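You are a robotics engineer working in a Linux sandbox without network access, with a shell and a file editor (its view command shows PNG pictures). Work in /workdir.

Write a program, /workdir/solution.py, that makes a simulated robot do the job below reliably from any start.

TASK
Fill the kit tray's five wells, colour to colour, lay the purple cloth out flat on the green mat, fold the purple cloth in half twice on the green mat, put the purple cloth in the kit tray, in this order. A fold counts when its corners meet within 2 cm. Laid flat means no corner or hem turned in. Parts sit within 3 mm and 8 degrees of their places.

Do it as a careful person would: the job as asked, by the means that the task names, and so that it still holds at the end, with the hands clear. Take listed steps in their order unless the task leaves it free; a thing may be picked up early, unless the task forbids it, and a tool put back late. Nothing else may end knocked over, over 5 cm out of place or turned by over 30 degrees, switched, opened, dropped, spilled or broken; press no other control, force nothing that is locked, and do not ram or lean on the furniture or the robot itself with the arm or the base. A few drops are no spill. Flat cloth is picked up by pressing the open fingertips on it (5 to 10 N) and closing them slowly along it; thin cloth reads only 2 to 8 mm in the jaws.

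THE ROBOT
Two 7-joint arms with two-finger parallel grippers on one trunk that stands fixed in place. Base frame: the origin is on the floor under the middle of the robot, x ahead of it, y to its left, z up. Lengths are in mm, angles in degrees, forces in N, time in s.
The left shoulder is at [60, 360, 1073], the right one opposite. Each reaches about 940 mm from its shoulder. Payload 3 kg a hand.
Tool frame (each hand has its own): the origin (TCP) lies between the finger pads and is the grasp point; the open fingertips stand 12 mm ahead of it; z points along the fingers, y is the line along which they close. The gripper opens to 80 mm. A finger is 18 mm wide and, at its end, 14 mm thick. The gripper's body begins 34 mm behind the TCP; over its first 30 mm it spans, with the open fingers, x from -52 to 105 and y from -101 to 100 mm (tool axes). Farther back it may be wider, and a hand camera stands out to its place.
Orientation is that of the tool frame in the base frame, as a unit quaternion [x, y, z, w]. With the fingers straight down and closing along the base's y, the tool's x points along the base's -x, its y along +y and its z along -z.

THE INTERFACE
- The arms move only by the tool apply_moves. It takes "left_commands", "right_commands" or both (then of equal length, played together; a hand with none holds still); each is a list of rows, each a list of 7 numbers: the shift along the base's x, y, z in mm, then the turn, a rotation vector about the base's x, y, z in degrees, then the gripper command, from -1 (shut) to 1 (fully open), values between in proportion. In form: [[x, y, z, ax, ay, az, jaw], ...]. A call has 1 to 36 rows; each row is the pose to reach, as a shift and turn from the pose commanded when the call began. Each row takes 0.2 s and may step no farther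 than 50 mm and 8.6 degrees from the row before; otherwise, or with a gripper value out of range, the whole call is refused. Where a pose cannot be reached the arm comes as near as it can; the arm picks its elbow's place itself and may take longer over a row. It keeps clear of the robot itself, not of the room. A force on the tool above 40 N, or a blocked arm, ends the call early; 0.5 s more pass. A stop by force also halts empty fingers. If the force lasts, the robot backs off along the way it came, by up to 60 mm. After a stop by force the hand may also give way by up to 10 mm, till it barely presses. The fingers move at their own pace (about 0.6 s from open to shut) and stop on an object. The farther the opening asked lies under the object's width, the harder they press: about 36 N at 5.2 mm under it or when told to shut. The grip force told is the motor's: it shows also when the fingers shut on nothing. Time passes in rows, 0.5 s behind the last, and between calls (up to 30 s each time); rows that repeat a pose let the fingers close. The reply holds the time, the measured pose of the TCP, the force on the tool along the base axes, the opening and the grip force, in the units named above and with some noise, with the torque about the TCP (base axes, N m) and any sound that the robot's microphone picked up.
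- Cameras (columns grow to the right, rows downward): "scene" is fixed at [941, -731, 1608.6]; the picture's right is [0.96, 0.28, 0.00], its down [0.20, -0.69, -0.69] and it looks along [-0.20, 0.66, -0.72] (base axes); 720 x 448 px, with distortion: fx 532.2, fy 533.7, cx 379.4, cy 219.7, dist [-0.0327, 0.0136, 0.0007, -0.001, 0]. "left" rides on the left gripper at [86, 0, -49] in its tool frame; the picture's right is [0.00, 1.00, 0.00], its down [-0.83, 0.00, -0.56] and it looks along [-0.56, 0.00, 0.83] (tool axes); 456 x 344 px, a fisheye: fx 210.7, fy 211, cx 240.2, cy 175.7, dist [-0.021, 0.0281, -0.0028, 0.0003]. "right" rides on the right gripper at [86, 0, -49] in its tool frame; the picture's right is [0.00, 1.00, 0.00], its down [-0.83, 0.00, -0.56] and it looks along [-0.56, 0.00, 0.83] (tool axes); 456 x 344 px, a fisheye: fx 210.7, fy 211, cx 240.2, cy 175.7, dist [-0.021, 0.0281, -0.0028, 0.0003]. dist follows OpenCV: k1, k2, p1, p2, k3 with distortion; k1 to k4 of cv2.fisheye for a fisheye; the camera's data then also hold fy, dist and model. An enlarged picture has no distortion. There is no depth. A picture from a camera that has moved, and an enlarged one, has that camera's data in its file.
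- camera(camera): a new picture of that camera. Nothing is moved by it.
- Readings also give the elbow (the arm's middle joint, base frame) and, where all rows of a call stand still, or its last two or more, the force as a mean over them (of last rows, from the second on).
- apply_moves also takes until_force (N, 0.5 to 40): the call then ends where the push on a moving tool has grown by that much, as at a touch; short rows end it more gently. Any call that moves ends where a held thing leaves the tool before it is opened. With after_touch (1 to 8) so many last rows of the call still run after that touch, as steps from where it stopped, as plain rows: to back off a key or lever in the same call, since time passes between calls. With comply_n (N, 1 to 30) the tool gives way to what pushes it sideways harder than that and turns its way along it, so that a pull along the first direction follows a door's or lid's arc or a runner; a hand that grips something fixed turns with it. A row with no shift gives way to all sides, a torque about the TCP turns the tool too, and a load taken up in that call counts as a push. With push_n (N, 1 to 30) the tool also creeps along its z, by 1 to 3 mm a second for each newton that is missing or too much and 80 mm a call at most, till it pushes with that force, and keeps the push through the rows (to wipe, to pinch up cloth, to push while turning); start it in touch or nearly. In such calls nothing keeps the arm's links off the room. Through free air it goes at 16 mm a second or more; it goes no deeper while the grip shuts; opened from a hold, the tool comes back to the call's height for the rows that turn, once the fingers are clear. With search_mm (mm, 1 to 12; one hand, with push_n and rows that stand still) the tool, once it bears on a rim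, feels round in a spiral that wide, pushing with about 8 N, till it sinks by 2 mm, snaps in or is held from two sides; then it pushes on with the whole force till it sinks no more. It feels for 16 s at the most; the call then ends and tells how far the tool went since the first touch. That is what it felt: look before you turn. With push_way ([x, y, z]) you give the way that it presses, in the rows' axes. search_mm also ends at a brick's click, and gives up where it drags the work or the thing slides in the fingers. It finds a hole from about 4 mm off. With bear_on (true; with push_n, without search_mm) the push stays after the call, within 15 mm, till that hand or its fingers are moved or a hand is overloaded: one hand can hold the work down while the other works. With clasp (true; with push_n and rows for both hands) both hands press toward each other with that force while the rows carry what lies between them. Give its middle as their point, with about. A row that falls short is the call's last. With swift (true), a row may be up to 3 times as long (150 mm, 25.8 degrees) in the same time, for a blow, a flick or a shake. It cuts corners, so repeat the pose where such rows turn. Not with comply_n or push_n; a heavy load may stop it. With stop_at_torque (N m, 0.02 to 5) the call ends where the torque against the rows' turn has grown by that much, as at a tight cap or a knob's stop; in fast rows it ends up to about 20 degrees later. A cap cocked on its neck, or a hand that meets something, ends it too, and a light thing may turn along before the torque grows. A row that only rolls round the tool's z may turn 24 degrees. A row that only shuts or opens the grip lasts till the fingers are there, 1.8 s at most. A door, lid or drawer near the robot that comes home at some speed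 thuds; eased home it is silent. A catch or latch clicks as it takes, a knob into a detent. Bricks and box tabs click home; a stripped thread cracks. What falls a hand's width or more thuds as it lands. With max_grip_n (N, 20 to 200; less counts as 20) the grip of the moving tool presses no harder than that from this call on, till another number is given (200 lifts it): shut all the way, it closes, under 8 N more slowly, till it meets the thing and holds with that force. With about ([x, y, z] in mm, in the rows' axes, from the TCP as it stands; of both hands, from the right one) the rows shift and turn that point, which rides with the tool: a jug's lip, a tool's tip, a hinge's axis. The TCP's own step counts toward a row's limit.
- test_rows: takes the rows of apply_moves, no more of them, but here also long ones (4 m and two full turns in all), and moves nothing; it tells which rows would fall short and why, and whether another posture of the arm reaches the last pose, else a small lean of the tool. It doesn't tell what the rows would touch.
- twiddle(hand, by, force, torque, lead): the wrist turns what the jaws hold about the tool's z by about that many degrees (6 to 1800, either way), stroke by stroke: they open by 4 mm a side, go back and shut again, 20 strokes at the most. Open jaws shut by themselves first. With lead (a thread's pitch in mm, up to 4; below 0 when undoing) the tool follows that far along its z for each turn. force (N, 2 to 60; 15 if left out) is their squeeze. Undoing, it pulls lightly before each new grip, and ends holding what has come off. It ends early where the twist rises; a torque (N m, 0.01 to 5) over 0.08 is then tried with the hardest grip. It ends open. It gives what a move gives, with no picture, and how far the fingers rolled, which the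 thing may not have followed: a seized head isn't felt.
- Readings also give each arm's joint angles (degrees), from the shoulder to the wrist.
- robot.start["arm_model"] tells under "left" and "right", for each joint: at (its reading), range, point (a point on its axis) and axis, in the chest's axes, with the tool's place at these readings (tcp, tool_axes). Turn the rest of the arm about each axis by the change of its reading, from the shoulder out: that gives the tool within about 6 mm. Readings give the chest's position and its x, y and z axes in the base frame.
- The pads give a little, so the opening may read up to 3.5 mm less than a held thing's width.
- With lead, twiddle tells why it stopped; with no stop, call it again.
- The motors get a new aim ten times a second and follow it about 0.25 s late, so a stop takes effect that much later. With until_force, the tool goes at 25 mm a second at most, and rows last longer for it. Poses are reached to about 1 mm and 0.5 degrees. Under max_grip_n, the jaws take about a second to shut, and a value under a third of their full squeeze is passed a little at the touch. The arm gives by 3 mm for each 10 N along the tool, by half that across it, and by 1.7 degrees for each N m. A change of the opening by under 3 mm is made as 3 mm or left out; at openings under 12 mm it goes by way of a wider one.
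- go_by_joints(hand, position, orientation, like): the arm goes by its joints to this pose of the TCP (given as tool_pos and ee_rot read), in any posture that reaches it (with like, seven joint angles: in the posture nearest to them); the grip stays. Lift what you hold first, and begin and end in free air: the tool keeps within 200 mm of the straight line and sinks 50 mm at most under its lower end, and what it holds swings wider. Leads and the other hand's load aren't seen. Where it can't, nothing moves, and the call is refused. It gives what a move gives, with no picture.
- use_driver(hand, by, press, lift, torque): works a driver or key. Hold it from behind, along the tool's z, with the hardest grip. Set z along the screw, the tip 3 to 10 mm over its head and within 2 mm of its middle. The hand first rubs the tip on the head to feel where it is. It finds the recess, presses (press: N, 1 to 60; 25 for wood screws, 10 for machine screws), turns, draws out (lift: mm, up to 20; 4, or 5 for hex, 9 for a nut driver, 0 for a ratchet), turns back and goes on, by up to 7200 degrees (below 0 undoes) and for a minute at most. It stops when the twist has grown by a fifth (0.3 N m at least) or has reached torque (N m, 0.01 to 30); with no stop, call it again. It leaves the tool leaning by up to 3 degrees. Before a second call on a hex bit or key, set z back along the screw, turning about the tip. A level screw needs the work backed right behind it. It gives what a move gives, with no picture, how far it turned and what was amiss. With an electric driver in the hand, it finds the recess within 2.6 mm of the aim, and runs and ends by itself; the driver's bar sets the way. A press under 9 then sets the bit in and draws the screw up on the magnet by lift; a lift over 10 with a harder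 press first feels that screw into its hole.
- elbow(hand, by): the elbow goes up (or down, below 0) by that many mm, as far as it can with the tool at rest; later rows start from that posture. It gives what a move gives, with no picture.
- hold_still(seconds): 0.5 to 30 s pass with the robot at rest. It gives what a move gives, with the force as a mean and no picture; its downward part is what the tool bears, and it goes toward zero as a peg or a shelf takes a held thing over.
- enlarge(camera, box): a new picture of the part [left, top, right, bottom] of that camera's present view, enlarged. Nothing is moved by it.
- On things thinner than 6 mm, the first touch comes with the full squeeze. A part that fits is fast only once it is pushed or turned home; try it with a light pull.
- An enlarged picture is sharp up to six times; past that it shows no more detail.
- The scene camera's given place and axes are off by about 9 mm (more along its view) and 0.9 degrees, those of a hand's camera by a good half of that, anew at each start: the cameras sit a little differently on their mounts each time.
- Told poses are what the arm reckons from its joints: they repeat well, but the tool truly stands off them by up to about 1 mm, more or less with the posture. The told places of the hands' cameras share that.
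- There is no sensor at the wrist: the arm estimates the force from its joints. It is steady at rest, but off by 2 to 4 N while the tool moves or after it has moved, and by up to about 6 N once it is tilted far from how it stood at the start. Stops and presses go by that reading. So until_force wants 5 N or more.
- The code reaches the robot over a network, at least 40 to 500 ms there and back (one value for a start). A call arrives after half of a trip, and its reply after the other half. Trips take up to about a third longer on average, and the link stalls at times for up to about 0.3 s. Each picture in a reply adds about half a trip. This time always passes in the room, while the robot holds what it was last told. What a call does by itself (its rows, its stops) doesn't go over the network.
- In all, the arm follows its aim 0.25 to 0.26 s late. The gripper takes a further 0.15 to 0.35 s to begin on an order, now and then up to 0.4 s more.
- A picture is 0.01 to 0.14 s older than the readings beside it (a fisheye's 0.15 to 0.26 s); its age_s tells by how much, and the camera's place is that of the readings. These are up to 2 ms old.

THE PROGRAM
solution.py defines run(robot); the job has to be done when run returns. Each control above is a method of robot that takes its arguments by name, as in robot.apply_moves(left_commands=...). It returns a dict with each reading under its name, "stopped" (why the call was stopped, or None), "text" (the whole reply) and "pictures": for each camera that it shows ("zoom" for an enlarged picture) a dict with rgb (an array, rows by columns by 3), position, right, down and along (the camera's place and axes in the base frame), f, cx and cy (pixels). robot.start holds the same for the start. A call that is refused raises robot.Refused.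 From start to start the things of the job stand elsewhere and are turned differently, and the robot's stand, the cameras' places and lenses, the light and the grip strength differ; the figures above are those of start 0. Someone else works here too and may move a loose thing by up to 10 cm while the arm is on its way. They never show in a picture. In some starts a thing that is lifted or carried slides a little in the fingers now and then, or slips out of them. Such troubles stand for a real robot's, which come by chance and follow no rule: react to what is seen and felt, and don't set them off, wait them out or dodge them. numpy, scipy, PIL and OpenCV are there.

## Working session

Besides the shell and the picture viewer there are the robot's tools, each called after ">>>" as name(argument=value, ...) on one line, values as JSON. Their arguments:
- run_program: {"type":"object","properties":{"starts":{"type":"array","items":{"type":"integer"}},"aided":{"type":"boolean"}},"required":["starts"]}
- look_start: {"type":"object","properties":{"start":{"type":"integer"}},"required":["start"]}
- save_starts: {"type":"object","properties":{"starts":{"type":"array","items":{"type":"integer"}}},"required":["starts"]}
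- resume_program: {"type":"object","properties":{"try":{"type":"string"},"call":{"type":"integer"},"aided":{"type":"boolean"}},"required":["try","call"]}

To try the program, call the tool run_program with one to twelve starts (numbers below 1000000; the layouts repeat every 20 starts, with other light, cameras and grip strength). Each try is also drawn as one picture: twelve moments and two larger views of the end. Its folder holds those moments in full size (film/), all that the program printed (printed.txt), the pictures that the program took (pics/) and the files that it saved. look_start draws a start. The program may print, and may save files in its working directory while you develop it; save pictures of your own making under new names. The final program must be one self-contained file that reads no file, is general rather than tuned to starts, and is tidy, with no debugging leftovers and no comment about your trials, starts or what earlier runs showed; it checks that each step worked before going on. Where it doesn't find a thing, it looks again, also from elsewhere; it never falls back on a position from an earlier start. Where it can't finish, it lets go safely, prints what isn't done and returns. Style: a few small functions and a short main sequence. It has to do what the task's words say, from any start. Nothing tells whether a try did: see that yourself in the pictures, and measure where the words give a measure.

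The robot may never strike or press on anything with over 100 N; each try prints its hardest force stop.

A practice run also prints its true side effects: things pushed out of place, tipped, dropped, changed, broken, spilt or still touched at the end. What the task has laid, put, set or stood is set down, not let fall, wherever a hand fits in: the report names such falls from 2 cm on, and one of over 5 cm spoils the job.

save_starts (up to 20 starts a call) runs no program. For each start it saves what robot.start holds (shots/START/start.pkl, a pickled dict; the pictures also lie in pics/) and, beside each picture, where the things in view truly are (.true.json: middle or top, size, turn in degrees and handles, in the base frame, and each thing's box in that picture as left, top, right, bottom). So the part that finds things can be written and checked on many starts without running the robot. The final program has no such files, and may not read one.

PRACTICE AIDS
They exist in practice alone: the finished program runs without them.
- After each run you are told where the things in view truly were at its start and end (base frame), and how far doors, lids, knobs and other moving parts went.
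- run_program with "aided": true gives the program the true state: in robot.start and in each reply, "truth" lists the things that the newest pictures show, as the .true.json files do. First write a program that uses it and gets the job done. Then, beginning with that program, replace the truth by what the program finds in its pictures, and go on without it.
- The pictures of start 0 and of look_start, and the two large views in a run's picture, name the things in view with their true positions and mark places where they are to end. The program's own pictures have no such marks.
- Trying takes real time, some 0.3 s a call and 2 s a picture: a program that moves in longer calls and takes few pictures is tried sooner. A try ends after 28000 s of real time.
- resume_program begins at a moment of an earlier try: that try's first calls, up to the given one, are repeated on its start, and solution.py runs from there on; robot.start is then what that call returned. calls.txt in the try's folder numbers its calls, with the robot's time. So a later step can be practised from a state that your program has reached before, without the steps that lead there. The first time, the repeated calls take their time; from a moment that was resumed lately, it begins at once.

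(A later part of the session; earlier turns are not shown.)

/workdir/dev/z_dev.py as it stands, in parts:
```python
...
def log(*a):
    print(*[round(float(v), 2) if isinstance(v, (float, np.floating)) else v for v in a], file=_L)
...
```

>>> run_program(starts=[0,13,1,2,3,4,5,6], aided=true)

```text
start 0: the program ran to its end; ended at 210 s after 136 calls; force stops 0; side effects: none; picture: runs/057_start0/film.png
truly, at the start (base frame, mm): air bulb middle [661.0, -312.0, 784.0], turned -93.0 degrees; pocket spray middle [574.0, -82.0, 790.0], turned -85.0 degrees; gel pot middle [602.0, -9.0, 763.0], turned -107.0 degrees; key brush middle [567.0, -243.0, 781.0], turned -90.0 degrees; lens pen middle [606.0, -135.0, 773.0], turned -105.0 degrees; purple cloth middle [796.0, -354.0, 760.0], its own corners [[742.0, -428.0, 742.0], [810.0, -381.0, 741.0], [921.0, -359.0, 741.0], [690.0, -273.0, 741.0]], 31% lying open; green mat top [885.0, 360.0, 740.0], turned -90.0 degrees; kit tray top [745.0, -110.0, 744.0], turned -90.0 degrees; kit tray middle [776.0, -110.0, 753.0], turned -90.0 degrees; portable drive middle [660.0, -510.0, 748.0], turned -86.0 degrees
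truly, at the end (base frame, mm): air bulb middle [870.0, -36.0, 788.0], turned -133.0 degrees; pocket spray middle [870.0, -81.0, 794.0], turned -59.0 degrees; gel pot middle [870.0, -125.0, 767.0], turned -28.0 degrees; key brush middle [871.0, -164.0, 785.0], turned -44.0 degrees; lens pen middle [871.0, -196.0, 777.0], turned -116.0 degrees; purple cloth middle [796.0, -354.0, 760.0], its own corners [[742.0, -428.0, 742.0], [810.0, -381.0, 741.0], [921.0, -359.0, 741.0], [690.0, -273.0, 741.0]], 31% lying open; green mat top [885.0, 360.0, 740.0], turned -90.0 degrees; kit tray top [744.0, -110.0, 744.0], turned -90.0 degrees; kit tray middle [775.0, -110.0, 753.0], turned -90.0 degrees; blue t-shirt middle [804.0, 554.0, 786.0], its own corners (two of the hem, then the upper outer ends) [[902.0, 510.0, 742.0], [870.0, 529.0, 741.0], [901.0, 593.0, 770.0], [900.0, 579.0, 744.0]], the middle of its top edge [745.0, 575.0, 819.0], 12% lying open; portable drive middle [660.0, -510.0, 748.0], turned -86.0 degrees; usb hub middle [800.0, -510.0, 749.0], turned -95.0 degrees
truly, parts that move: flat mailing box left front ear turns from 90 (shut) to 0 (open) degrees: -0 at the start, -0 to -0 on the way, -0 at the end; flat mailing box left side turns from 90 (shut) to 0 (open) degrees: 0 at the start, 0 to 0 on the way, 0 at the end; flat mailing box left back ear turns from 90 (shut) to 0 (open) degrees: 0 at the start, 0 to 0 on the way, 0 at the end; flat mailing box left lid wing turns from 90 (shut) to 0 (open) degrees: 0 at the start, 0 to 0 on the way, 0 at the end

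start 13: the program ran to its end; ended at 226 s after 133 calls; force stops 0; side effects: none; picture: runs/057_start13/film.png
truly, at the start (base frame, mm): air bulb middle [583.0, -305.0, 784.0], turned -77.0 degrees; pocket spray middle [588.0, -94.0, 790.0], turned -74.0 degrees; gel pot middle [602.0, -28.0, 763.0], turned -67.0 degrees; key brush middle [654.0, -276.0, 781.0], turned -64.0 degrees; lens pen middle [580.0, -195.0, 773.0], turned -111.0 degrees; purple cloth middle [796.0, -354.0, 760.0], its own corners [[742.0, -428.0, 742.0], [810.0, -380.0, 741.0], [921.0, -359.0, 741.0], [690.0, -272.0, 741.0]], 31% lying open; green mat top [885.0, 360.0, 740.0], turned -90.0 degrees; kit tray top [745.0, -110.0, 744.0], turned -90.0 degrees; portable drive middle [660.0, -510.0, 748.0], turned -86.0 degrees; flat mailing box left front ear middle [644.0, -601.0, 741.0], turned to -0.0 degrees (shut 90.0, open 0.0); kit tray middle [776.0, -110.0, 753.0], turned -90.0 degrees
truly, at the end (base frame, mm): air bulb middle [871.0, -35.0, 788.0], turned -70.0 degrees; pocket spray middle [871.0, -81.0, 794.0], turned -37.0 degrees; gel pot middle [872.0, -124.0, 767.0], turned 13.0 degrees; key brush middle [871.0, -163.0, 785.0], turned -19.0 degrees; lens pen middle [871.0, -196.0, 777.0], turned -92.0 degrees; purple cloth middle [796.0, -354.0, 760.0], its own corners [[742.0, -428.0, 742.0], [810.0, -380.0, 741.0], [921.0, -359.0, 741.0], [690.0, -272.0, 741.0]], 31% lying open; green mat top [885.0, 360.0, 740.0], turned -90.0 degrees; kit tray top [745.0, -110.0, 744.0], turned -90.0 degrees; kit tray middle [776.0, -110.0, 753.0], turned -90.0 degrees; blue t-shirt middle [804.0, 554.0, 786.0], its own corners (two of the hem, then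 the upper outer ends) [[902.0, 511.0, 742.0], [870.0, 530.0, 741.0], [900.0, 594.0, 770.0], [900.0, 579.0, 744.0]], the middle of its top edge [745.0, 576.0, 819.0], 12% lying open; portable drive middle [660.0, -510.0, 748.0], turned -86.0 degrees; usb hub middle [800.0, -510.0, 749.0], turned -95.0 degrees
truly, parts that move: flat mailing box left front ear turns from 90 (shut) to 0 (open) degrees: -0 at the start, -0 to -0 on the way, -0 at the end; flat mailing box left side turns from 90 (shut) to 0 (open) degrees: 0 at the start, 0 to 0 on the way, 0 at the end; flat mailing box left back ear turns from 90 (shut) to 0 (open) degrees: 0 at the start, 0 to 0 on the way, 0 at the end; flat mailing box left lid wing turns from 90 (shut) to 0 (open) degrees: 0 at the start, 0 to 0 on the way, 0 at the end; flat mailing box inner wall turns from 90 (shut) to 0 (open) degrees: 0 at the start, 0 to 0 on the way, 0 at the end

start 1: the program ran to its end; ended at 632 s after 331 calls; force stops 0; side effects: none; picture: runs/057_start1/film.png
truly, at the start (base frame, mm): air bulb middle [611.0, -280.0, 784.0], turned -108.0 degrees; pocket spray middle [611.0, -80.0, 790.0], turned -107.0 degrees; gel pot middle [584.0, -12.0, 763.0], turned -77.0 degrees; key brush middle [604.0, -225.0, 781.0], turned -92.0 degrees; lens pen middle [571.0, -161.0, 773.0], turned -89.0 degrees; purple cloth middle [796.0, -354.0, 760.0], its own corners [[742.0, -428.0, 742.0], [810.0, -381.0, 741.0], [921.0, -359.0, 741.0], [690.0, -273.0, 741.0]], 31% lying open; green mat top [885.0, 360.0, 740.0], turned -90.0 degrees; kit tray top [745.0, -110.0, 744.0], turned -90.0 degrees; portable drive middle [660.0, -510.0, 748.0], turned -86.0 degrees
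truly, at the end (base frame, mm): air bulb middle [871.0, -35.0, 788.0], turned -139.0 degrees; pocket spray middle [872.0, -82.0, 794.0], turned -80.0 degrees; gel pot middle [872.0, -124.0, 767.0], turned 114.0 degrees; key brush middle [872.0, -164.0, 785.0], turned -53.0 degrees; lens pen middle [871.0, -196.0, 777.0], turned -51.0 degrees; purple cloth middle [796.0, -354.0, 760.0], its own corners [[742.0, -428.0, 742.0], [810.0, -381.0, 741.0], [921.0, -359.0, 741.0], [690.0, -273.0, 741.0]], 31% lying open; green mat top [885.0, 360.0, 740.0], turned -90.0 degrees; kit tray top [745.0, -110.0, 744.0], turned -90.0 degrees; kit tray middle [776.0, -110.0, 753.0], turned -90.0 degrees; blue t-shirt middle [804.0, 554.0, 786.0], its own corners (two of the hem, then the upper outer ends) [[902.0, 510.0, 742.0], [870.0, 529.0, 741.0], [901.0, 593.0, 770.0], [900.0, 579.0, 744.0]], the middle of its top edge [745.0, 575.0, 819.0], 12% lying open; portable drive middle [660.0, -510.0, 748.0], turned -86.0 degrees; usb hub middle [800.0, -510.0, 749.0], turned -95.0 degrees
truly, parts that move: flat mailing box left front ear turns from 90 (shut) to 0 (open) degrees: -0 at the start, -0 to -0 on the way, -0 at the end; flat mailing box left side turns from 90 (shut) to 0 (open) degrees: 0 at the start, 0 to 0 on the way, 0 at the end; flat mailing box left back ear turns from 90 (shut) to 0 (open) degrees: 0 at the start, 0 to 0 on the way, 0 at the end; flat mailing box left lid wing turns from 90 (shut) to 0 (open) degrees: 0 at the start, 0 to 0 on the way, 0 at the end; flat mailing box wall top turns from 90 (shut) to 0 (open) degrees: -0 at the start, -0 to -0 on the way, -0 at the end

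start 2: the program ran to its end; ended at 314 s after 155 calls; force stops 0; side effects: none; picture: runs/057_start2/film.png
truly, at the start (base frame, mm): air bulb middle [630.0, -276.0, 784.0], turned -98.0 degrees; pocket spray middle [615.0, -91.0, 790.0], turned -91.0 degrees; gel pot middle [592.0, -15.0, 763.0], turned -98.0 degrees; key brush middle [597.0, -188.0, 781.0], turned -81.0 degrees; lens pen middle [597.0, -139.0, 773.0], turned -86.0 degrees; purple cloth middle [796.0, -354.0, 760.0], its own corners [[742.0, -428.0, 742.0], [810.0, -381.0, 741.0], [921.0, -359.0, 741.0], [690.0, -273.0, 741.0]], 31% lying open; green mat top [885.0, 360.0, 740.0], turned -90.0 degrees; kit tray top [745.0, -110.0, 744.0], turned -90.0 degrees; portable drive middle [660.0, -510.0, 748.0], turned -86.0 degrees; usb hub middle [800.0, -510.0, 749.0], turned -95.0 degrees; flat mailing box left front ear middle [643.0, -601.0, 741.0], turned to -0.0 degrees (shut 90.0, open 0.0)
truly, at the end (base frame, mm): air bulb middle [871.0, -35.0, 788.0], turned -120.0 degrees; pocket spray middle [871.0, -82.0, 794.0], turned 35.0 degrees; gel pot middle [871.0, -124.0, 767.0], turned -55.0 degrees; key brush middle [872.0, -163.0, 785.0], turned -45.0 degrees; lens pen middle [871.0, -196.0, 777.0], turned -2.0 degrees; purple cloth middle [796.0, -354.0, 760.0], its own corners [[742.0, -428.0, 742.0], [810.0, -381.0, 741.0], [921.0, -359.0, 741.0], [690.0, -273.0, 741.0]], 31% lying open; green mat top [885.0, 360.0, 740.0], turned -90.0 degrees; kit tray top [745.0, -110.0, 744.0], turned -90.0 degrees; kit tray middle [776.0, -110.0, 753.0], turned -90.0 degrees; blue t-shirt middle [804.0, 554.0, 786.0], its own corners (two of the hem, then the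 upper outer ends) [[902.0, 510.0, 742.0], [870.0, 529.0, 741.0], [901.0, 593.0, 770.0], [900.0, 579.0, 744.0]], the middle of its top edge [745.0, 575.0, 819.0], 12% lying open; portable drive middle [660.0, -510.0, 748.0], turned -86.0 degrees; usb hub middle [800.0, -510.0, 749.0], turned -95.0 degrees
truly, parts that move: flat mailing box left front ear turns from 90 (shut) to 0 (open) degrees: -0 at the start, -0 to -0 on the way, -0 at the end; flat mailing box left side turns from 90 (shut) to 0 (open) degrees: 0 at the start, 0 to 0 on the way, 0 at the end; flat mailing box left back ear turns from 90 (shut) to 0 (open) degrees: 0 at the start, 0 to 0 on the way, 0 at the end; flat mailing box left lid wing turns from 90 (shut) to 0 (open) degrees: 0 at the start, 0 to 0 on the way, 0 at the end

start 3: the program ran to its end; ended at 267 s after 161 calls; force stops 0; side effects: none; picture: runs/057_start3/film.png
truly, at the start (base frame, mm): air bulb middle [648.0, -292.0, 784.0], turned -116.0 degrees; pocket spray middle [602.0, -92.0, 790.0], turned -114.0 degrees; gel pot middle [577.0, -22.0, 763.0], turned -103.0 degrees; key brush middle [597.0, -219.0, 781.0], turned -74.0 degrees; lens pen middle [599.0, -146.0, 773.0], turned -68.0 degrees; purple cloth middle [796.0, -354.0, 760.0], its own corners [[742.0, -428.0, 742.0], [810.0, -380.0, 741.0], [921.0, -359.0, 741.0], [690.0, -272.0, 741.0]], 31% lying open; green mat top [885.0, 360.0, 740.0], turned -90.0 degrees; kit tray top [745.0, -110.0, 744.0], turned -90.0 degrees; portable drive middle [660.0, -510.0, 748.0], turned -86.0 degrees; flat mailing box left front ear middle [644.0, -601.0, 741.0], turned to -0.0 degrees (shut 90.0, open 0.0); usb hub middle [800.0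, -510.0, 749.0], turned -95.0 degrees; flat mailing box left side middle [740.0, -601.0, 741.0], turned to 0.0 degrees (shut 90.0, open 0.0)
truly, at the end (base frame, mm): air bulb middle [871.0, -34.0, 788.0], turned -156.0 degrees; pocket spray middle [871.0, -81.0, 794.0], turned -22.0 degrees; gel pot middle [872.0, -123.0, 767.0], turned -54.0 degrees; key brush middle [593.0, -192.0, 752.0], turned 8.0 degrees; lens pen middle [871.0, -194.0, 777.0], turned -6.0 degrees; purple cloth middle [796.0, -354.0, 760.0], its own corners [[742.0, -428.0, 742.0], [810.0, -380.0, 741.0], [921.0, -359.0, 741.0], [690.0, -272.0, 741.0]], 31% lying open; green mat top [885.0, 360.0, 740.0], turned -90.0 degrees; kit tray top [745.0, -110.0, 744.0], turned -90.0 degrees; kit tray middle [776.0, -110.0, 753.0], turned -90.0 degrees; blue t-shirt middle [804.0, 554.0, 786.0], its own corners (two of the hem, then the upper outer ends) [[902.0, 511.0, 742.0], [870.0, 530.0, 741.0], [900.0, 594.0, 770.0], [900.0, 579.0, 744.0]], the middle of its top edge [745.0, 576.0, 819.0], 12% lying open
truly, parts that move: flat mailing box left front ear turns from 90 (shut) to 0 (open) degrees: -0 at the start, -0 to -0 on the way, -0 at the end; flat mailing box left side turns from 90 (shut) to 0 (open) degrees: 0 at the start, 0 to 0 on the way, 0 at the end; flat mailing box left back ear turns from 90 (shut) to 0 (open) degrees: 0 at the start, 0 to 0 on the way, 0 at the end; flat mailing box left lid wing turns from 90 (shut) to 0 (open) degrees: 0 at the start, 0 to 0 on the way, 0 at the end
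there is no room to stand the yellow part up

start 4: the program ran to its end; ended at 277 s after 173 calls; force stops 0; side effects: none; picture: runs/057_start4/film.png
truly, at the start (base frame, mm): air bulb middle [663.0, -319.0, 784.0], turned -71.0 degrees; pocket spray middle [563.0, -87.0, 790.0], turned -85.0 degrees; gel pot middle [585.0, -21.0, 763.0], turned -94.0 degrees; key brush middle [626.0, -258.0, 781.0], turned -90.0 degrees; lens pen middle [568.0, -185.0, 773.0], turned -84.0 degrees; purple cloth middle [796.0, -354.0, 760.0], its own corners [[742.0, -428.0, 742.0], [810.0, -380.0, 741.0], [921.0, -359.0, 741.0], [690.0, -272.0, 741.0]], 31% lying open; green mat top [885.0, 360.0, 740.0], turned -90.0 degrees; kit tray top [745.0, -110.0, 744.0], turned -90.0 degrees; portable drive middle [660.0, -510.0, 748.0], turned -86.0 degrees; flat mailing box left front ear middle [644.0, -601.0, 741.0], turned to -0.0 degrees (shut 90.0, open 0.0)
truly, at the end (base frame, mm): air bulb middle [871.0, -35.0, 788.0], turned -113.0 degrees; pocket spray middle [871.0, -81.0, 794.0], turned -55.0 degrees; gel pot middle [871.0, -124.0, 767.0], turned -26.0 degrees; key brush middle [872.0, -162.0, 785.0], turned -47.0 degrees; lens pen middle [871.0, -195.0, 777.0], turned -64.0 degrees; purple cloth middle [796.0, -354.0, 760.0], its own corners [[742.0, -428.0, 742.0], [810.0, -380.0, 741.0], [921.0, -359.0, 741.0], [690.0, -272.0, 741.0]], 31% lying open; green mat top [885.0, 360.0, 740.0], turned -90.0 degrees; kit tray top [745.0, -110.0, 744.0], turned -90.0 degrees; kit tray middle [776.0, -110.0, 753.0], turned -90.0 degrees; blue t-shirt middle [804.0, 554.0, 786.0], its own corners (two of the hem, then the upper outer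 ends) [[902.0, 511.0, 742.0], [870.0, 530.0, 741.0], [900.0, 594.0, 770.0], [900.0, 579.0, 744.0]], the middle of its top edge [745.0, 576.0, 819.0], 12% lying open; portable drive middle [660.0, -510.0, 748.0], turned -86.0 degrees; usb hub middle [800.0, -510.0, 749.0], turned -95.0 degrees
truly, parts that move: flat mailing box left front ear turns from 90 (shut) to 0 (open) degrees: -0 at the start, -0 to -0 on the way, -0 at the end; flat mailing box left side turns from 90 (shut) to 0 (open) degrees: 0 at the start, 0 to 0 on the way, 0 at the end; flat mailing box left back ear turns from 90 (shut) to 0 (open) degrees: 0 at the start, 0 to 0 on the way, 0 at the end; flat mailing box left lid wing turns from 90 (shut) to 0 (open) degrees: 0 at the start, 0 to 0 on the way, 0 at the end

start 5: the program ran to its end; ended at 280 s after 177 calls; force stops 0; side effects: none; picture: runs/057_start5/film.png
truly, at the start (base frame, mm): air bulb middle [655.0, -312.0, 784.0], turned -97.0 degrees; pocket spray middle [604.0, -82.0, 790.0], turned -96.0 degrees; gel pot middle [591.0, -17.0, 763.0], turned -67.0 degrees; key brush middle [587.0, -189.0, 781.0], turned -67.0 degrees; lens pen middle [559.0, -141.0, 773.0], turned -87.0 degrees; purple cloth middle [796.0, -354.0, 760.0], its own corners [[742.0, -428.0, 742.0], [810.0, -380.0, 741.0], [921.0, -359.0, 741.0], [690.0, -272.0, 741.0]], 31% lying open; green mat top [885.0, 360.0, 740.0], turned -90.0 degrees; kit tray top [745.0, -110.0, 744.0], turned -90.0 degrees; portable drive middle [660.0, -510.0, 748.0], turned -86.0 degrees; flat mailing box left front ear middle [644.0, -601.0, 741.0], turned to -0.0 degrees (shut 90.0, open 0.0); kit tray middle [776.0, -110.0, 753.0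], turned -90.0 degrees
truly, at the end (base frame, mm): air bulb middle [873.0, -34.0, 788.0], turned -109.0 degrees; pocket spray middle [816.0, -69.0, 767.0], turned -73.0 degrees; gel pot middle [872.0, -123.0, 767.0], turned -3.0 degrees; key brush middle [587.0, -189.0, 781.0], turned -67.0 degrees; lens pen middle [710.0, -189.0, 752.0], turned -67.0 degrees; purple cloth middle [796.0, -354.0, 760.0], its own corners [[742.0, -428.0, 742.0], [810.0, -380.0, 741.0], [921.0, -359.0, 741.0], [690.0, -272.0, 741.0]], 31% lying open; green mat top [885.0, 360.0, 740.0], turned -90.0 degrees; kit tray top [746.0, -110.0, 744.0], turned -90.0 degrees; kit tray middle [777.0, -110.0, 753.0], turned -90.0 degrees; blue t-shirt middle [804.0, 554.0, 786.0], its own corners (two of the hem, then the upper outer ends) [[902.0, 511.0, 742.0], [870.0, 530.0, 741.0], [900.0, 594.0, 770.0], [900.0, 579.0, 744.0]], the middle of its top edge [745.0, 576.0, 819.0], 12% lying open
truly, parts that move: flat mailing box left front ear turns from 90 (shut) to 0 (open) degrees: -0 at the start, -0 to -0 on the way, -0 at the end; flat mailing box left side turns from 90 (shut) to 0 (open) degrees: 0 at the start, 0 to 0 on the way, 0 at the end; flat mailing box left back ear turns from 90 (shut) to 0 (open) degrees: 0 at the start, 0 to 0 on the way, 0 at the end; flat mailing box left lid wing turns from 90 (shut) to 0 (open) degrees: 0 at the start, 0 to 0 on the way, 0 at the end
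there is no room to stand the blue part up

start 6: the program ran to its end; ended at 335 s after 173 calls; force stops 0; side effects: none; picture: runs/057_start6/film.png
truly, at the start (base frame, mm): air bulb middle [610.0, -271.0, 784.0], turned -67.0 degrees; pocket spray middle [577.0, -91.0, 790.0], turned -83.0 degrees; gel pot middle [579.0, -18.0, 763.0], turned -101.0 degrees; key brush middle [601.0, -198.0, 781.0], turned -118.0 degrees; lens pen middle [566.0, -155.0, 773.0], turned -78.0 degrees; purple cloth middle [796.0, -354.0, 760.0], its own corners [[742.0, -428.0, 742.0], [810.0, -380.0, 741.0], [921.0, -359.0, 741.0], [690.0, -272.0, 741.0]], 31% lying open; green mat top [885.0, 360.0, 740.0], turned -90.0 degrees; kit tray top [745.0, -110.0, 744.0], turned -90.0 degrees; portable drive middle [660.0, -510.0, 748.0], turned -86.0 degrees; flat mailing box left front ear middle [644.0, -601.0, 741.0], turned to -0.0 degrees (shut 90.0, open 0.0); usb hub middle [800.0, -510.0, 749.0], turned -95.0 degrees; flat mailing box left side middle [740.0, -601.0, 741.0], turned to 0.0 degrees (shut 90.0, open 0.0); kit tray middle [776.0, -110.0, 753.0], turned -90.0 degrees; blue t-shirt middle [804.0, 554.0, 786.0], its own corners (two of the hem, then the upper outer ends) [[902.0, 511.0, 742.0], [870.0, 530.0, 741.0], [900.0, 594.0, 770.0], [900.0, 579.0, 744.0]], the middle of its top edge [745.0, 576.0, 819.0], 12% lying open
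truly, at the end (base frame, mm): air bulb middle [719.0, -236.0, 757.0], turned -66.0 degrees; pocket spray middle [785.0, 75.0, 790.0], turned -39.0 degrees; gel pot middle [871.0, -124.0, 767.0], turned -33.0 degrees; key brush middle [695.0, -85.0, 756.0], turned 99.0 degrees; lens pen middle [872.0, -195.0, 777.0], turned -69.0 degrees; purple cloth middle [796.0, -354.0, 760.0], its own corners [[742.0, -428.0, 742.0], [810.0, -380.0, 741.0], [921.0, -359.0, 741.0], [690.0, -273.0, 741.0]], 31% lying open; green mat top [885.0, 360.0, 740.0], turned -90.0 degrees; kit tray top [745.0, -110.0, 744.0], turned -90.0 degrees; kit tray middle [776.0, -110.0, 753.0], turned -90.0 degrees; blue t-shirt middle [804.0, 554.0, 786.0], its own corners (two of the hem, then the upper outer ends) [[902.0, 511.0, 742.0], [870.0, 530.0, 741.0], [900.0, 594.0, 770.0], [900.0, 579.0, 744.0]], the middle of its top edge [745.0, 576.0, 819.0], 12% lying open
truly, parts that move: flat mailing box left front ear turns from 90 (shut) to 0 (open) degrees: -0 at the start, -0 to -0 on the way, -0 at the end; flat mailing box left side turns from 90 (shut) to 0 (open) degrees: 0 at the start, 0 to 0 on the way, 0 at the end; flat mailing box left back ear turns from 90 (shut) to 0 (open) degrees: 0 at the start, 0 to 0 on the way, 0 at the end; flat mailing box left lid wing turns from 90 (shut) to 0 (open) degrees: 0 at the start, 0 to 0 on the way, 0 at the end
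there is no room to stand the yellow part up
```

```bash
cd /workdir; cat > dev/p.sh <<'EOF'
# usage: p.sh run -> condensed parts log
cd /workdir; grep -e '^plan' -e '^lying' -e DROPPED -e '^aside' -e '^righting' -e 'left the tool' -e 'short' -e '^wells' -e '^depth' runs/$1/log.txt | sed 's/^plan \([a-zA-Z]*\) \[[^]]*\]/plan \1/; s/^\(plan [a-z]* [-0-9.inf]*\).*/\1/; s/np.float32//g; s/[(),]//g; s/ q\[[^]]*\] e\[[^]]*\]//g; s/  */ /g; s/\([0-9][0-9]\)\.[0-9]*/\1/g; s/\([01]\.[0-9]\)[0-9]*/\1/g' | cut -c1-170 | tr '\n' '|' | sed 's/|wells/\nwells/g'; echo
EOF
for s in 0 13 1 2 4; do echo == $s; sh dev/p.sh 057_start$s | cut -c1-420 | grep -v 'wells [^|]*|plan [a-z]* [0-9.]*|depth 1[0-9]$'; done; grep -h '^tray' runs/057_*/log.txt | awk 'NR%7==0' | head -12
```

```text
== 0
#9 t=20 5s apply_moves l:[839 -22 912] F[0.9 -1.3 1.1] w80 g0.1 {'left hand out of reach': 'row 10 row 10: joint 7 at its end 1 is at the shoulder; short by 6.0 mm and 4.
wells [1.0 1.0 1.0 0.2 0.0]|#94 right hand would fall short: row 20 21 22 row 20: joint 2 7 at its end 1 is at the shoulder; short by 33 mm and 2.0 degrees; another posture of the arm reaches the la|plan red 14|depth 16
wells [1.0 1.0 1.0 1.0 0.0]|#116 right hand would fall short: row 13 14 15 16 17 18 row 13: joint 5 6 at its end 1 is at the shoulder; short by 35 mm and 6.0 degrees; another posture of the arm reac|#117 right hand would fall short: row 13 14 15 16 17 18 row 13: joint 5 6 at its end 1 is at the shoulder; short by 24 mm and 3.0 degrees; another posture of the arm reac|#118 right hand would fall short: row 13 14 15 16 
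wells [1.0 1.0 1.0 1.0 1.0]|
== 13
#9 t=21 5s apply_moves l:[834 -19 912] F[-1.3 0.7 3.7] w80 g0.2 {'left hand out of reach': 'row 10 row 10: joint 7 at its end 1 is at the shoulder; short by 5.0 mm and 3.
wells [1.0 1.0 1.0 0.4 0.0]|#94 right hand would fall short: row 17 18 19 row 17: joint 2 7 at its end 1 is at the shoulder; short by 23 mm and 3.0 degrees; another posture of the arm reaches the la|plan red 20|depth 16
wells [1.0 1.0 1.0 1.0 0.0]|#116 right hand would fall short: row 16 17 18 row 16: joint 2 7 at its end 1 is at the shoulder; short by 23 mm and 4.0 degrees; another posture of the arm reaches the l|plan yellow 41|depth 16
wells [1.0 1.0 1.0 1.0 1.0]|
== 1
#9 t=22 4s apply_moves l:[832 -19 910] F[0.8 0.2 0.6] w80 g0.0 {'left hand out of reach': 'row 10 row 10: joint 7 at its end 1 is at the shoulder; short by 4.0 mm and 3.0
wells [0.0 0.0 0.6 0.3 0.0]|plan green 14|#39 t=82 4s apply_moves r:[661 -50 859] F[-0.6 0.8 0.7] w15 g0.0 stopped in row 7 right hand: the held thing left the tool; the commanded pose is now the {'stopped in row
wells [0.0 0.0 0.6 0.3 0.0]|lying green [625 -17 758] [-0.9 0.3 0. ] {'centre': [604 -10 758] 'yaw': -107 'tilt': 89 'foot_top_z': [735 782]}|plan orange 13|depth 16
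wells [0.0 1.0 0.6 0.3 0.0]|lying green [625 -17 758] [-0.9 0.3 0. ] {'centre': [604 -10 758] 'yaw': -107 'tilt': 89 'foot_top_z': [735 782]}|plan red 8.32|DROPPED red [ 594 -164 847 7.03 45 -180 ]
wells [0.0 1.0 0.5 0.3 0.0]|lying green [625 -17 758] [-0.9 0.3 0. ] {'centre': [604 -10 758] 'yaw': -107 'tilt': 89 'foot_top_z': [735 782]}|lying red [ 592 -174 748] [-0.9 -0.1 -0. ] {'centre': [560 -179 748] 'yaw': -84 'tilt': 90 'foot_top_z': [739 757]}|plan red -29|aside blue [ 785 75 805 30 36 -180 46 ]
wells [0.0 1.0 0.6 0.3 0.0]|lying green [625 -17 758] [-0.9 0.3 0. ] {'centre': [604 -10 758] 'yaw': -107 'tilt': 89 'foot_top_z': [735 782]}|lying red [ 592 -174 748] [-0.9 -0.1 -0. ] {'centre': [560 -179 748] 'yaw': -84 'tilt': 90 'foot_top_z': [739 757]}|plan green 26|righting [602 -9.58 758 32 0. 52 48] [ 605 165 758 43 0. -100 ] [ 617 155 758 -36 -24 -180 52]
wells [0.0 1.0 0.6 0.3 0.0]|lying red [ 592 -175 748] [-0.9 -0.1 -0. ] {'centre': [560 -179 748] 'yaw': -84 'tilt': 90 'foot_top_z': [739 757]}|plan green 45|depth 16
wells [1.0 1.0 0.6 0.3 0.0]|lying red [ 592 -175 748] [-0.9 -0.1 -0. ] {'centre': [560 -179 748] 'yaw': -84 'tilt': 90 'foot_top_z': [739 757]}|plan blue 35|depth 17
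wells [1.0 1.0 1.0 0.4 0.0]|lying red [ 592 -174 748] [-0.9 -0.1 -0. ] {'centre': [560 -179 748] 'yaw': -84 'tilt': 90 'foot_top_z': [739 757]}|plan red -29|aside yellow [ 785 75 810 30 32 -180 40 ]
wells [1.0 1.0 1.0 0.3 0.0]|lying red [ 592 -175 748] [-0.9 -0.1 -0. ] {'centre': [560 -179 748] 'yaw': -84 'tilt': 90 'foot_top_z': [739 757]}|plan red 35|righting [ 564 -178 755 19 0. 13 27] [ 605 165 756 43 0. -100 ] [ 619 154 756 -36 -24 -180 31]
wells [1.0 1.0 1.0 0.2 0.0]|#288 right hand would fall short: row 18 19 20 row 18: joint 2 7 at its end 1 is at the shoulder; short by 35 mm and 2.0 degrees; another posture of the arm reaches the l|plan red 45|depth 16
wells [1.0 1.0 1.0 1.0 0.0]|#314 right hand would fall short: row 16 17 18 row 16: joint 2 7 at its end 1 is at the shoulder; short by 33 mm and 3.0 degrees; another posture of the arm reaches the l|plan yellow 45|depth 17
wells [1.0 1.0 1.0 1.0 1.0]|
== 2
#9 t=24 4s apply_moves l:[837 -27 912] F[-0.3 1.6 0.9] w80 g0.0 {'left hand out of reach': 'row 10 row 10: joint 7 at its end 1 is at the shoulder; short by 6.0 mm and 4.
wells [1.0 1.0 0.5 0.4 0.0]|plan blue 13|#81 t=170 3s apply_moves r:[625 -91 857] F[-0.6 -0.9 0.5] w17 g0.0 stopped in row 5 right hand: the held thing left the tool; the commanded pose is now the {'stopped in r|DROPPED blue [ 635 -90 856 -52 51 -180 ]
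wells [1.0 1.0 1.0 0.3 0.0]|#116 right hand would fall short: row 29 30 31 row 29: joint 2 7 at its end 1 is at the shoulder; short by 18 mm and 4.0 degrees; another posture of the arm reaches the l|plan red 12|depth 16
wells [1.0 1.0 1.0 1.0 0.0]|#138 right hand would fall short: row 16 17 18 row 16: joint 2 7 at its end 1 is at the shoulder; short by 24 mm and 3.0 degrees; another posture of the arm reaches the l|plan yellow 47|depth 16
wells [1.0 1.0 1.0 1.0 1.0]|
== 4
#9 t=20 5s apply_moves l:[835 -17 912] F[-0.8 0.8 2.4] w79 g0.1 {'left hand out of reach': 'row 10 row 10: joint 7 at its end 1 is at the shoulder; short by 4.0 mm and 3.
wells [0.0 0.0 0.5 0.3 0.0]|plan green 13|DROPPED green [ 762 -102 860 -1.3 61 -180 ]
wells [1.0 1.0 1.0 0.4 0.0]|#134 right hand would fall short: row 17 18 19 row 17: joint 2 7 at its end 1 is at the shoulder; short by 24 mm and 3.0 degrees; another posture of the arm reaches the l|plan red 14|depth 15
wells [1.0 1.0 1.0 1.0 0.0]|#156 right hand would fall short: row 16 17 18 row 16: joint 2 7 at its end 1 is at the shoulder; short by 24 mm and 4.0 degrees; another posture of the arm reaches the l|plan yellow 41|depth 18
wells [1.0 1.0 1.0 0.9 1.0]|
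tray [-2.29 -1.11] 0.12 [254.31 207.66] 0.93
tray [-2.  -0.7] 0.12 [253.78 207.35] 0.84
tray [-1.65 -1.88] 0.29 [255.02 208.1 ] 0.85
tray [-1.8 -0.6] 0.0 [256.29 207.18] 0.82
tray [-2.35 -0.63] 0.1 [255.79 207.53] 0.82
tray [-8.93 -0.26] 0.02 [241.22 206.52] 0.77
tray [-14.81  -0.72] -0.03 [228.32 208.48] 0.78
tray [-12.62  -2.24] -0.08 [232.97 209.85] 0.8
tray [-1.99 -1.28] 0.19 [254.97 209.09] 0.85
```

```bash
cd /workdir && for s in 3 5 6; do echo == $s; grep -e '^plan' -e '^lying' -e DROPPED -e '^aside' -e '^righting' runs/057_start$s/log.txt | sed 's/  */ /g' | cut -c1-190 | tail -7; grep 'would fall short' runs/057_start$s/log.txt | tail -14 | sed 's/(1 is at the shoulder)//; s/another posture.*//' | awk 'NR%4==0' | cut -c1-170; done; grep -l 'tray .*\[22[0-9]' runs/057_*/log.txt; python3 - <<'EOF'
import cv2, glob, numpy as np
fs = [sorted(glob.glob('/workdir/runs/057_start6/d*_tray.jpg'))[0], sorted(glob.glob('/workdir/runs/057_start6/d*_tray.jpg'))[-1], sorted(glob.glob('/workdir/runs/057_start4/d*_tray.jpg'))[-1],
      sorted(glob.glob('/workdir/runs/057_start3/d*_bare.jpg'))[-1], sorted(glob.glob('/workdir/runs/057_start1/d*_up.jpg'))[0], sorted(glob.glob('/workdir/runs/057_start1/d*_up.jpg'))[-1]]
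ims = [cv2.resize(cv2.imread(f), (456, 456)) for f in fs]
cv2.imwrite('/workdir/dev/s.png', np.vstack([np.hstack(ims[:3]), np.hstack(ims[3:])]))
EOF
```

```text
== 3
plan blue [ 600.04 -94.2 806.01 -43.79 36. -180. 46.2 ] 14.31 [ 872.2 -82.18 809.97 48.89 36. -180. 39.2 ]
plan red [ 596.81 -148.49 786.96 -28.49 30. -180. 32. ] 14.46 [ 872.75 -196.18 790.97 36.4 30. -180. 25. ]
plan yellow [ 595.75 -222.01 811. 14.45 32. -180. 40. ] 56.31 [ 872.59 -164.18 814.97 53.55 32. -180. 33. ]
DROPPED yellow [ 597.7 -220.7 861.6 14.45 52. -180. ]
plan yellow [ 595.7 -221.49 811. 14.5 32. -180. 40. ] 56.13 [ 872.59 -164.18 814.97 53.55 32. -180. 33. ]
lying yellow [ 601.13 -232.96 752.27] [-0.21 0.98 -0. ] {'centre': [593.0, -192.0, 752.0], 'yaw': 8.0, 'tilt': 89, 'foot_top_z': [737.0, 766.0]}
plan yellow [ 592.5 -191.85 755.97 17.53 0. -84.33 33.8 ] 10.49 None
== 5
righting [ 715.8 -186.86 755.35 14.8 0. -8.18 27.93] [ 605. 165. 756.35 43.93 0. -100. ] [ 619.87 154.17 756.35 -36.07 -24. -180. 31.93]
lying red [ 741.33 -175.84 748.94] [-0.92 -0.39 -0. ] {'centre': [710.0, -189.0, 752.0], 'yaw': -67.0, 'tilt': 90, 'foot_top_z': [743.0, 761.0]}
plan red [ 715.92 -186.6 755.35 14.82 0. -188.13 27.93] -1.0 None
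righting [ 715.92 -186.6 755.35 14.82 0. -188.13 27.93] [605. 165. 756.35 43.93 0. 80. ] [ 619.87 154.17 756.35 -36.07 -24. -180. 31.93]
lying blue [771.7 -74.38 755.74] [ 0.99 0.12 -0. ] {'centre': [816.0, -69.0, 767.0], 'yaw': -73.0, 'tilt': 80, 'foot_top_z': [738.0, 796.0]}
lying red [ 741.52 -175.65 748.95] [-0.92 -0.39 -0. ] {'centre': [710.0, -189.0, 752.0], 'yaw': -67.0, 'tilt': 90, 'foot_top_z': [743.0, 761.0]}
plan blue [810.41 -69.59 755.74 21.16 8. 14.1 42.2 ] 2.82 None
== 6
plan red [ 563.93 -157.36 786.98 1.9 30. -180. 32. ] 11.98 [ 871.55 -194.4 791. 11.53 30. -180. 25. ]
lying orange [ 680.17 -253.66 762.33] [ 0.9 0.44 -0. ] {'centre': [719.0, -236.0, 757.0], 'yaw': -66.0, 'tilt': 104, 'foot_top_z': [723.0, 791.0]}
plan yellow [ 597.93 -198.34 811.03 16.72 32. -180. 40. ] 48.54 [ 871.53 -162.4 815. 53.68 32. -180. 33. ]
DROPPED yellow [ 744.27 -172.94 861. 42.6 47. -180. ]
lying orange [ 680.35 -253.65 762.33] [ 0.9 0.44 -0. ] {'centre': [719.0, -236.0, 757.0], 'yaw': -66.0, 'tilt': 104, 'foot_top_z': [723.0, 791.0]}
lying yellow [734.57 -72.26 752.86] [-0.95 -0.3 -0. ] {'centre': [695.0, -85.0, 756.0], 'yaw': 99.0, 'tilt': 89, 'foot_top_z': [742.0, 769.0]}
plan yellow [694.49 -84.81 756. 23.44 0. 6.06 33.8 ] 22.97 None
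runs/057_start4/log.txt
```

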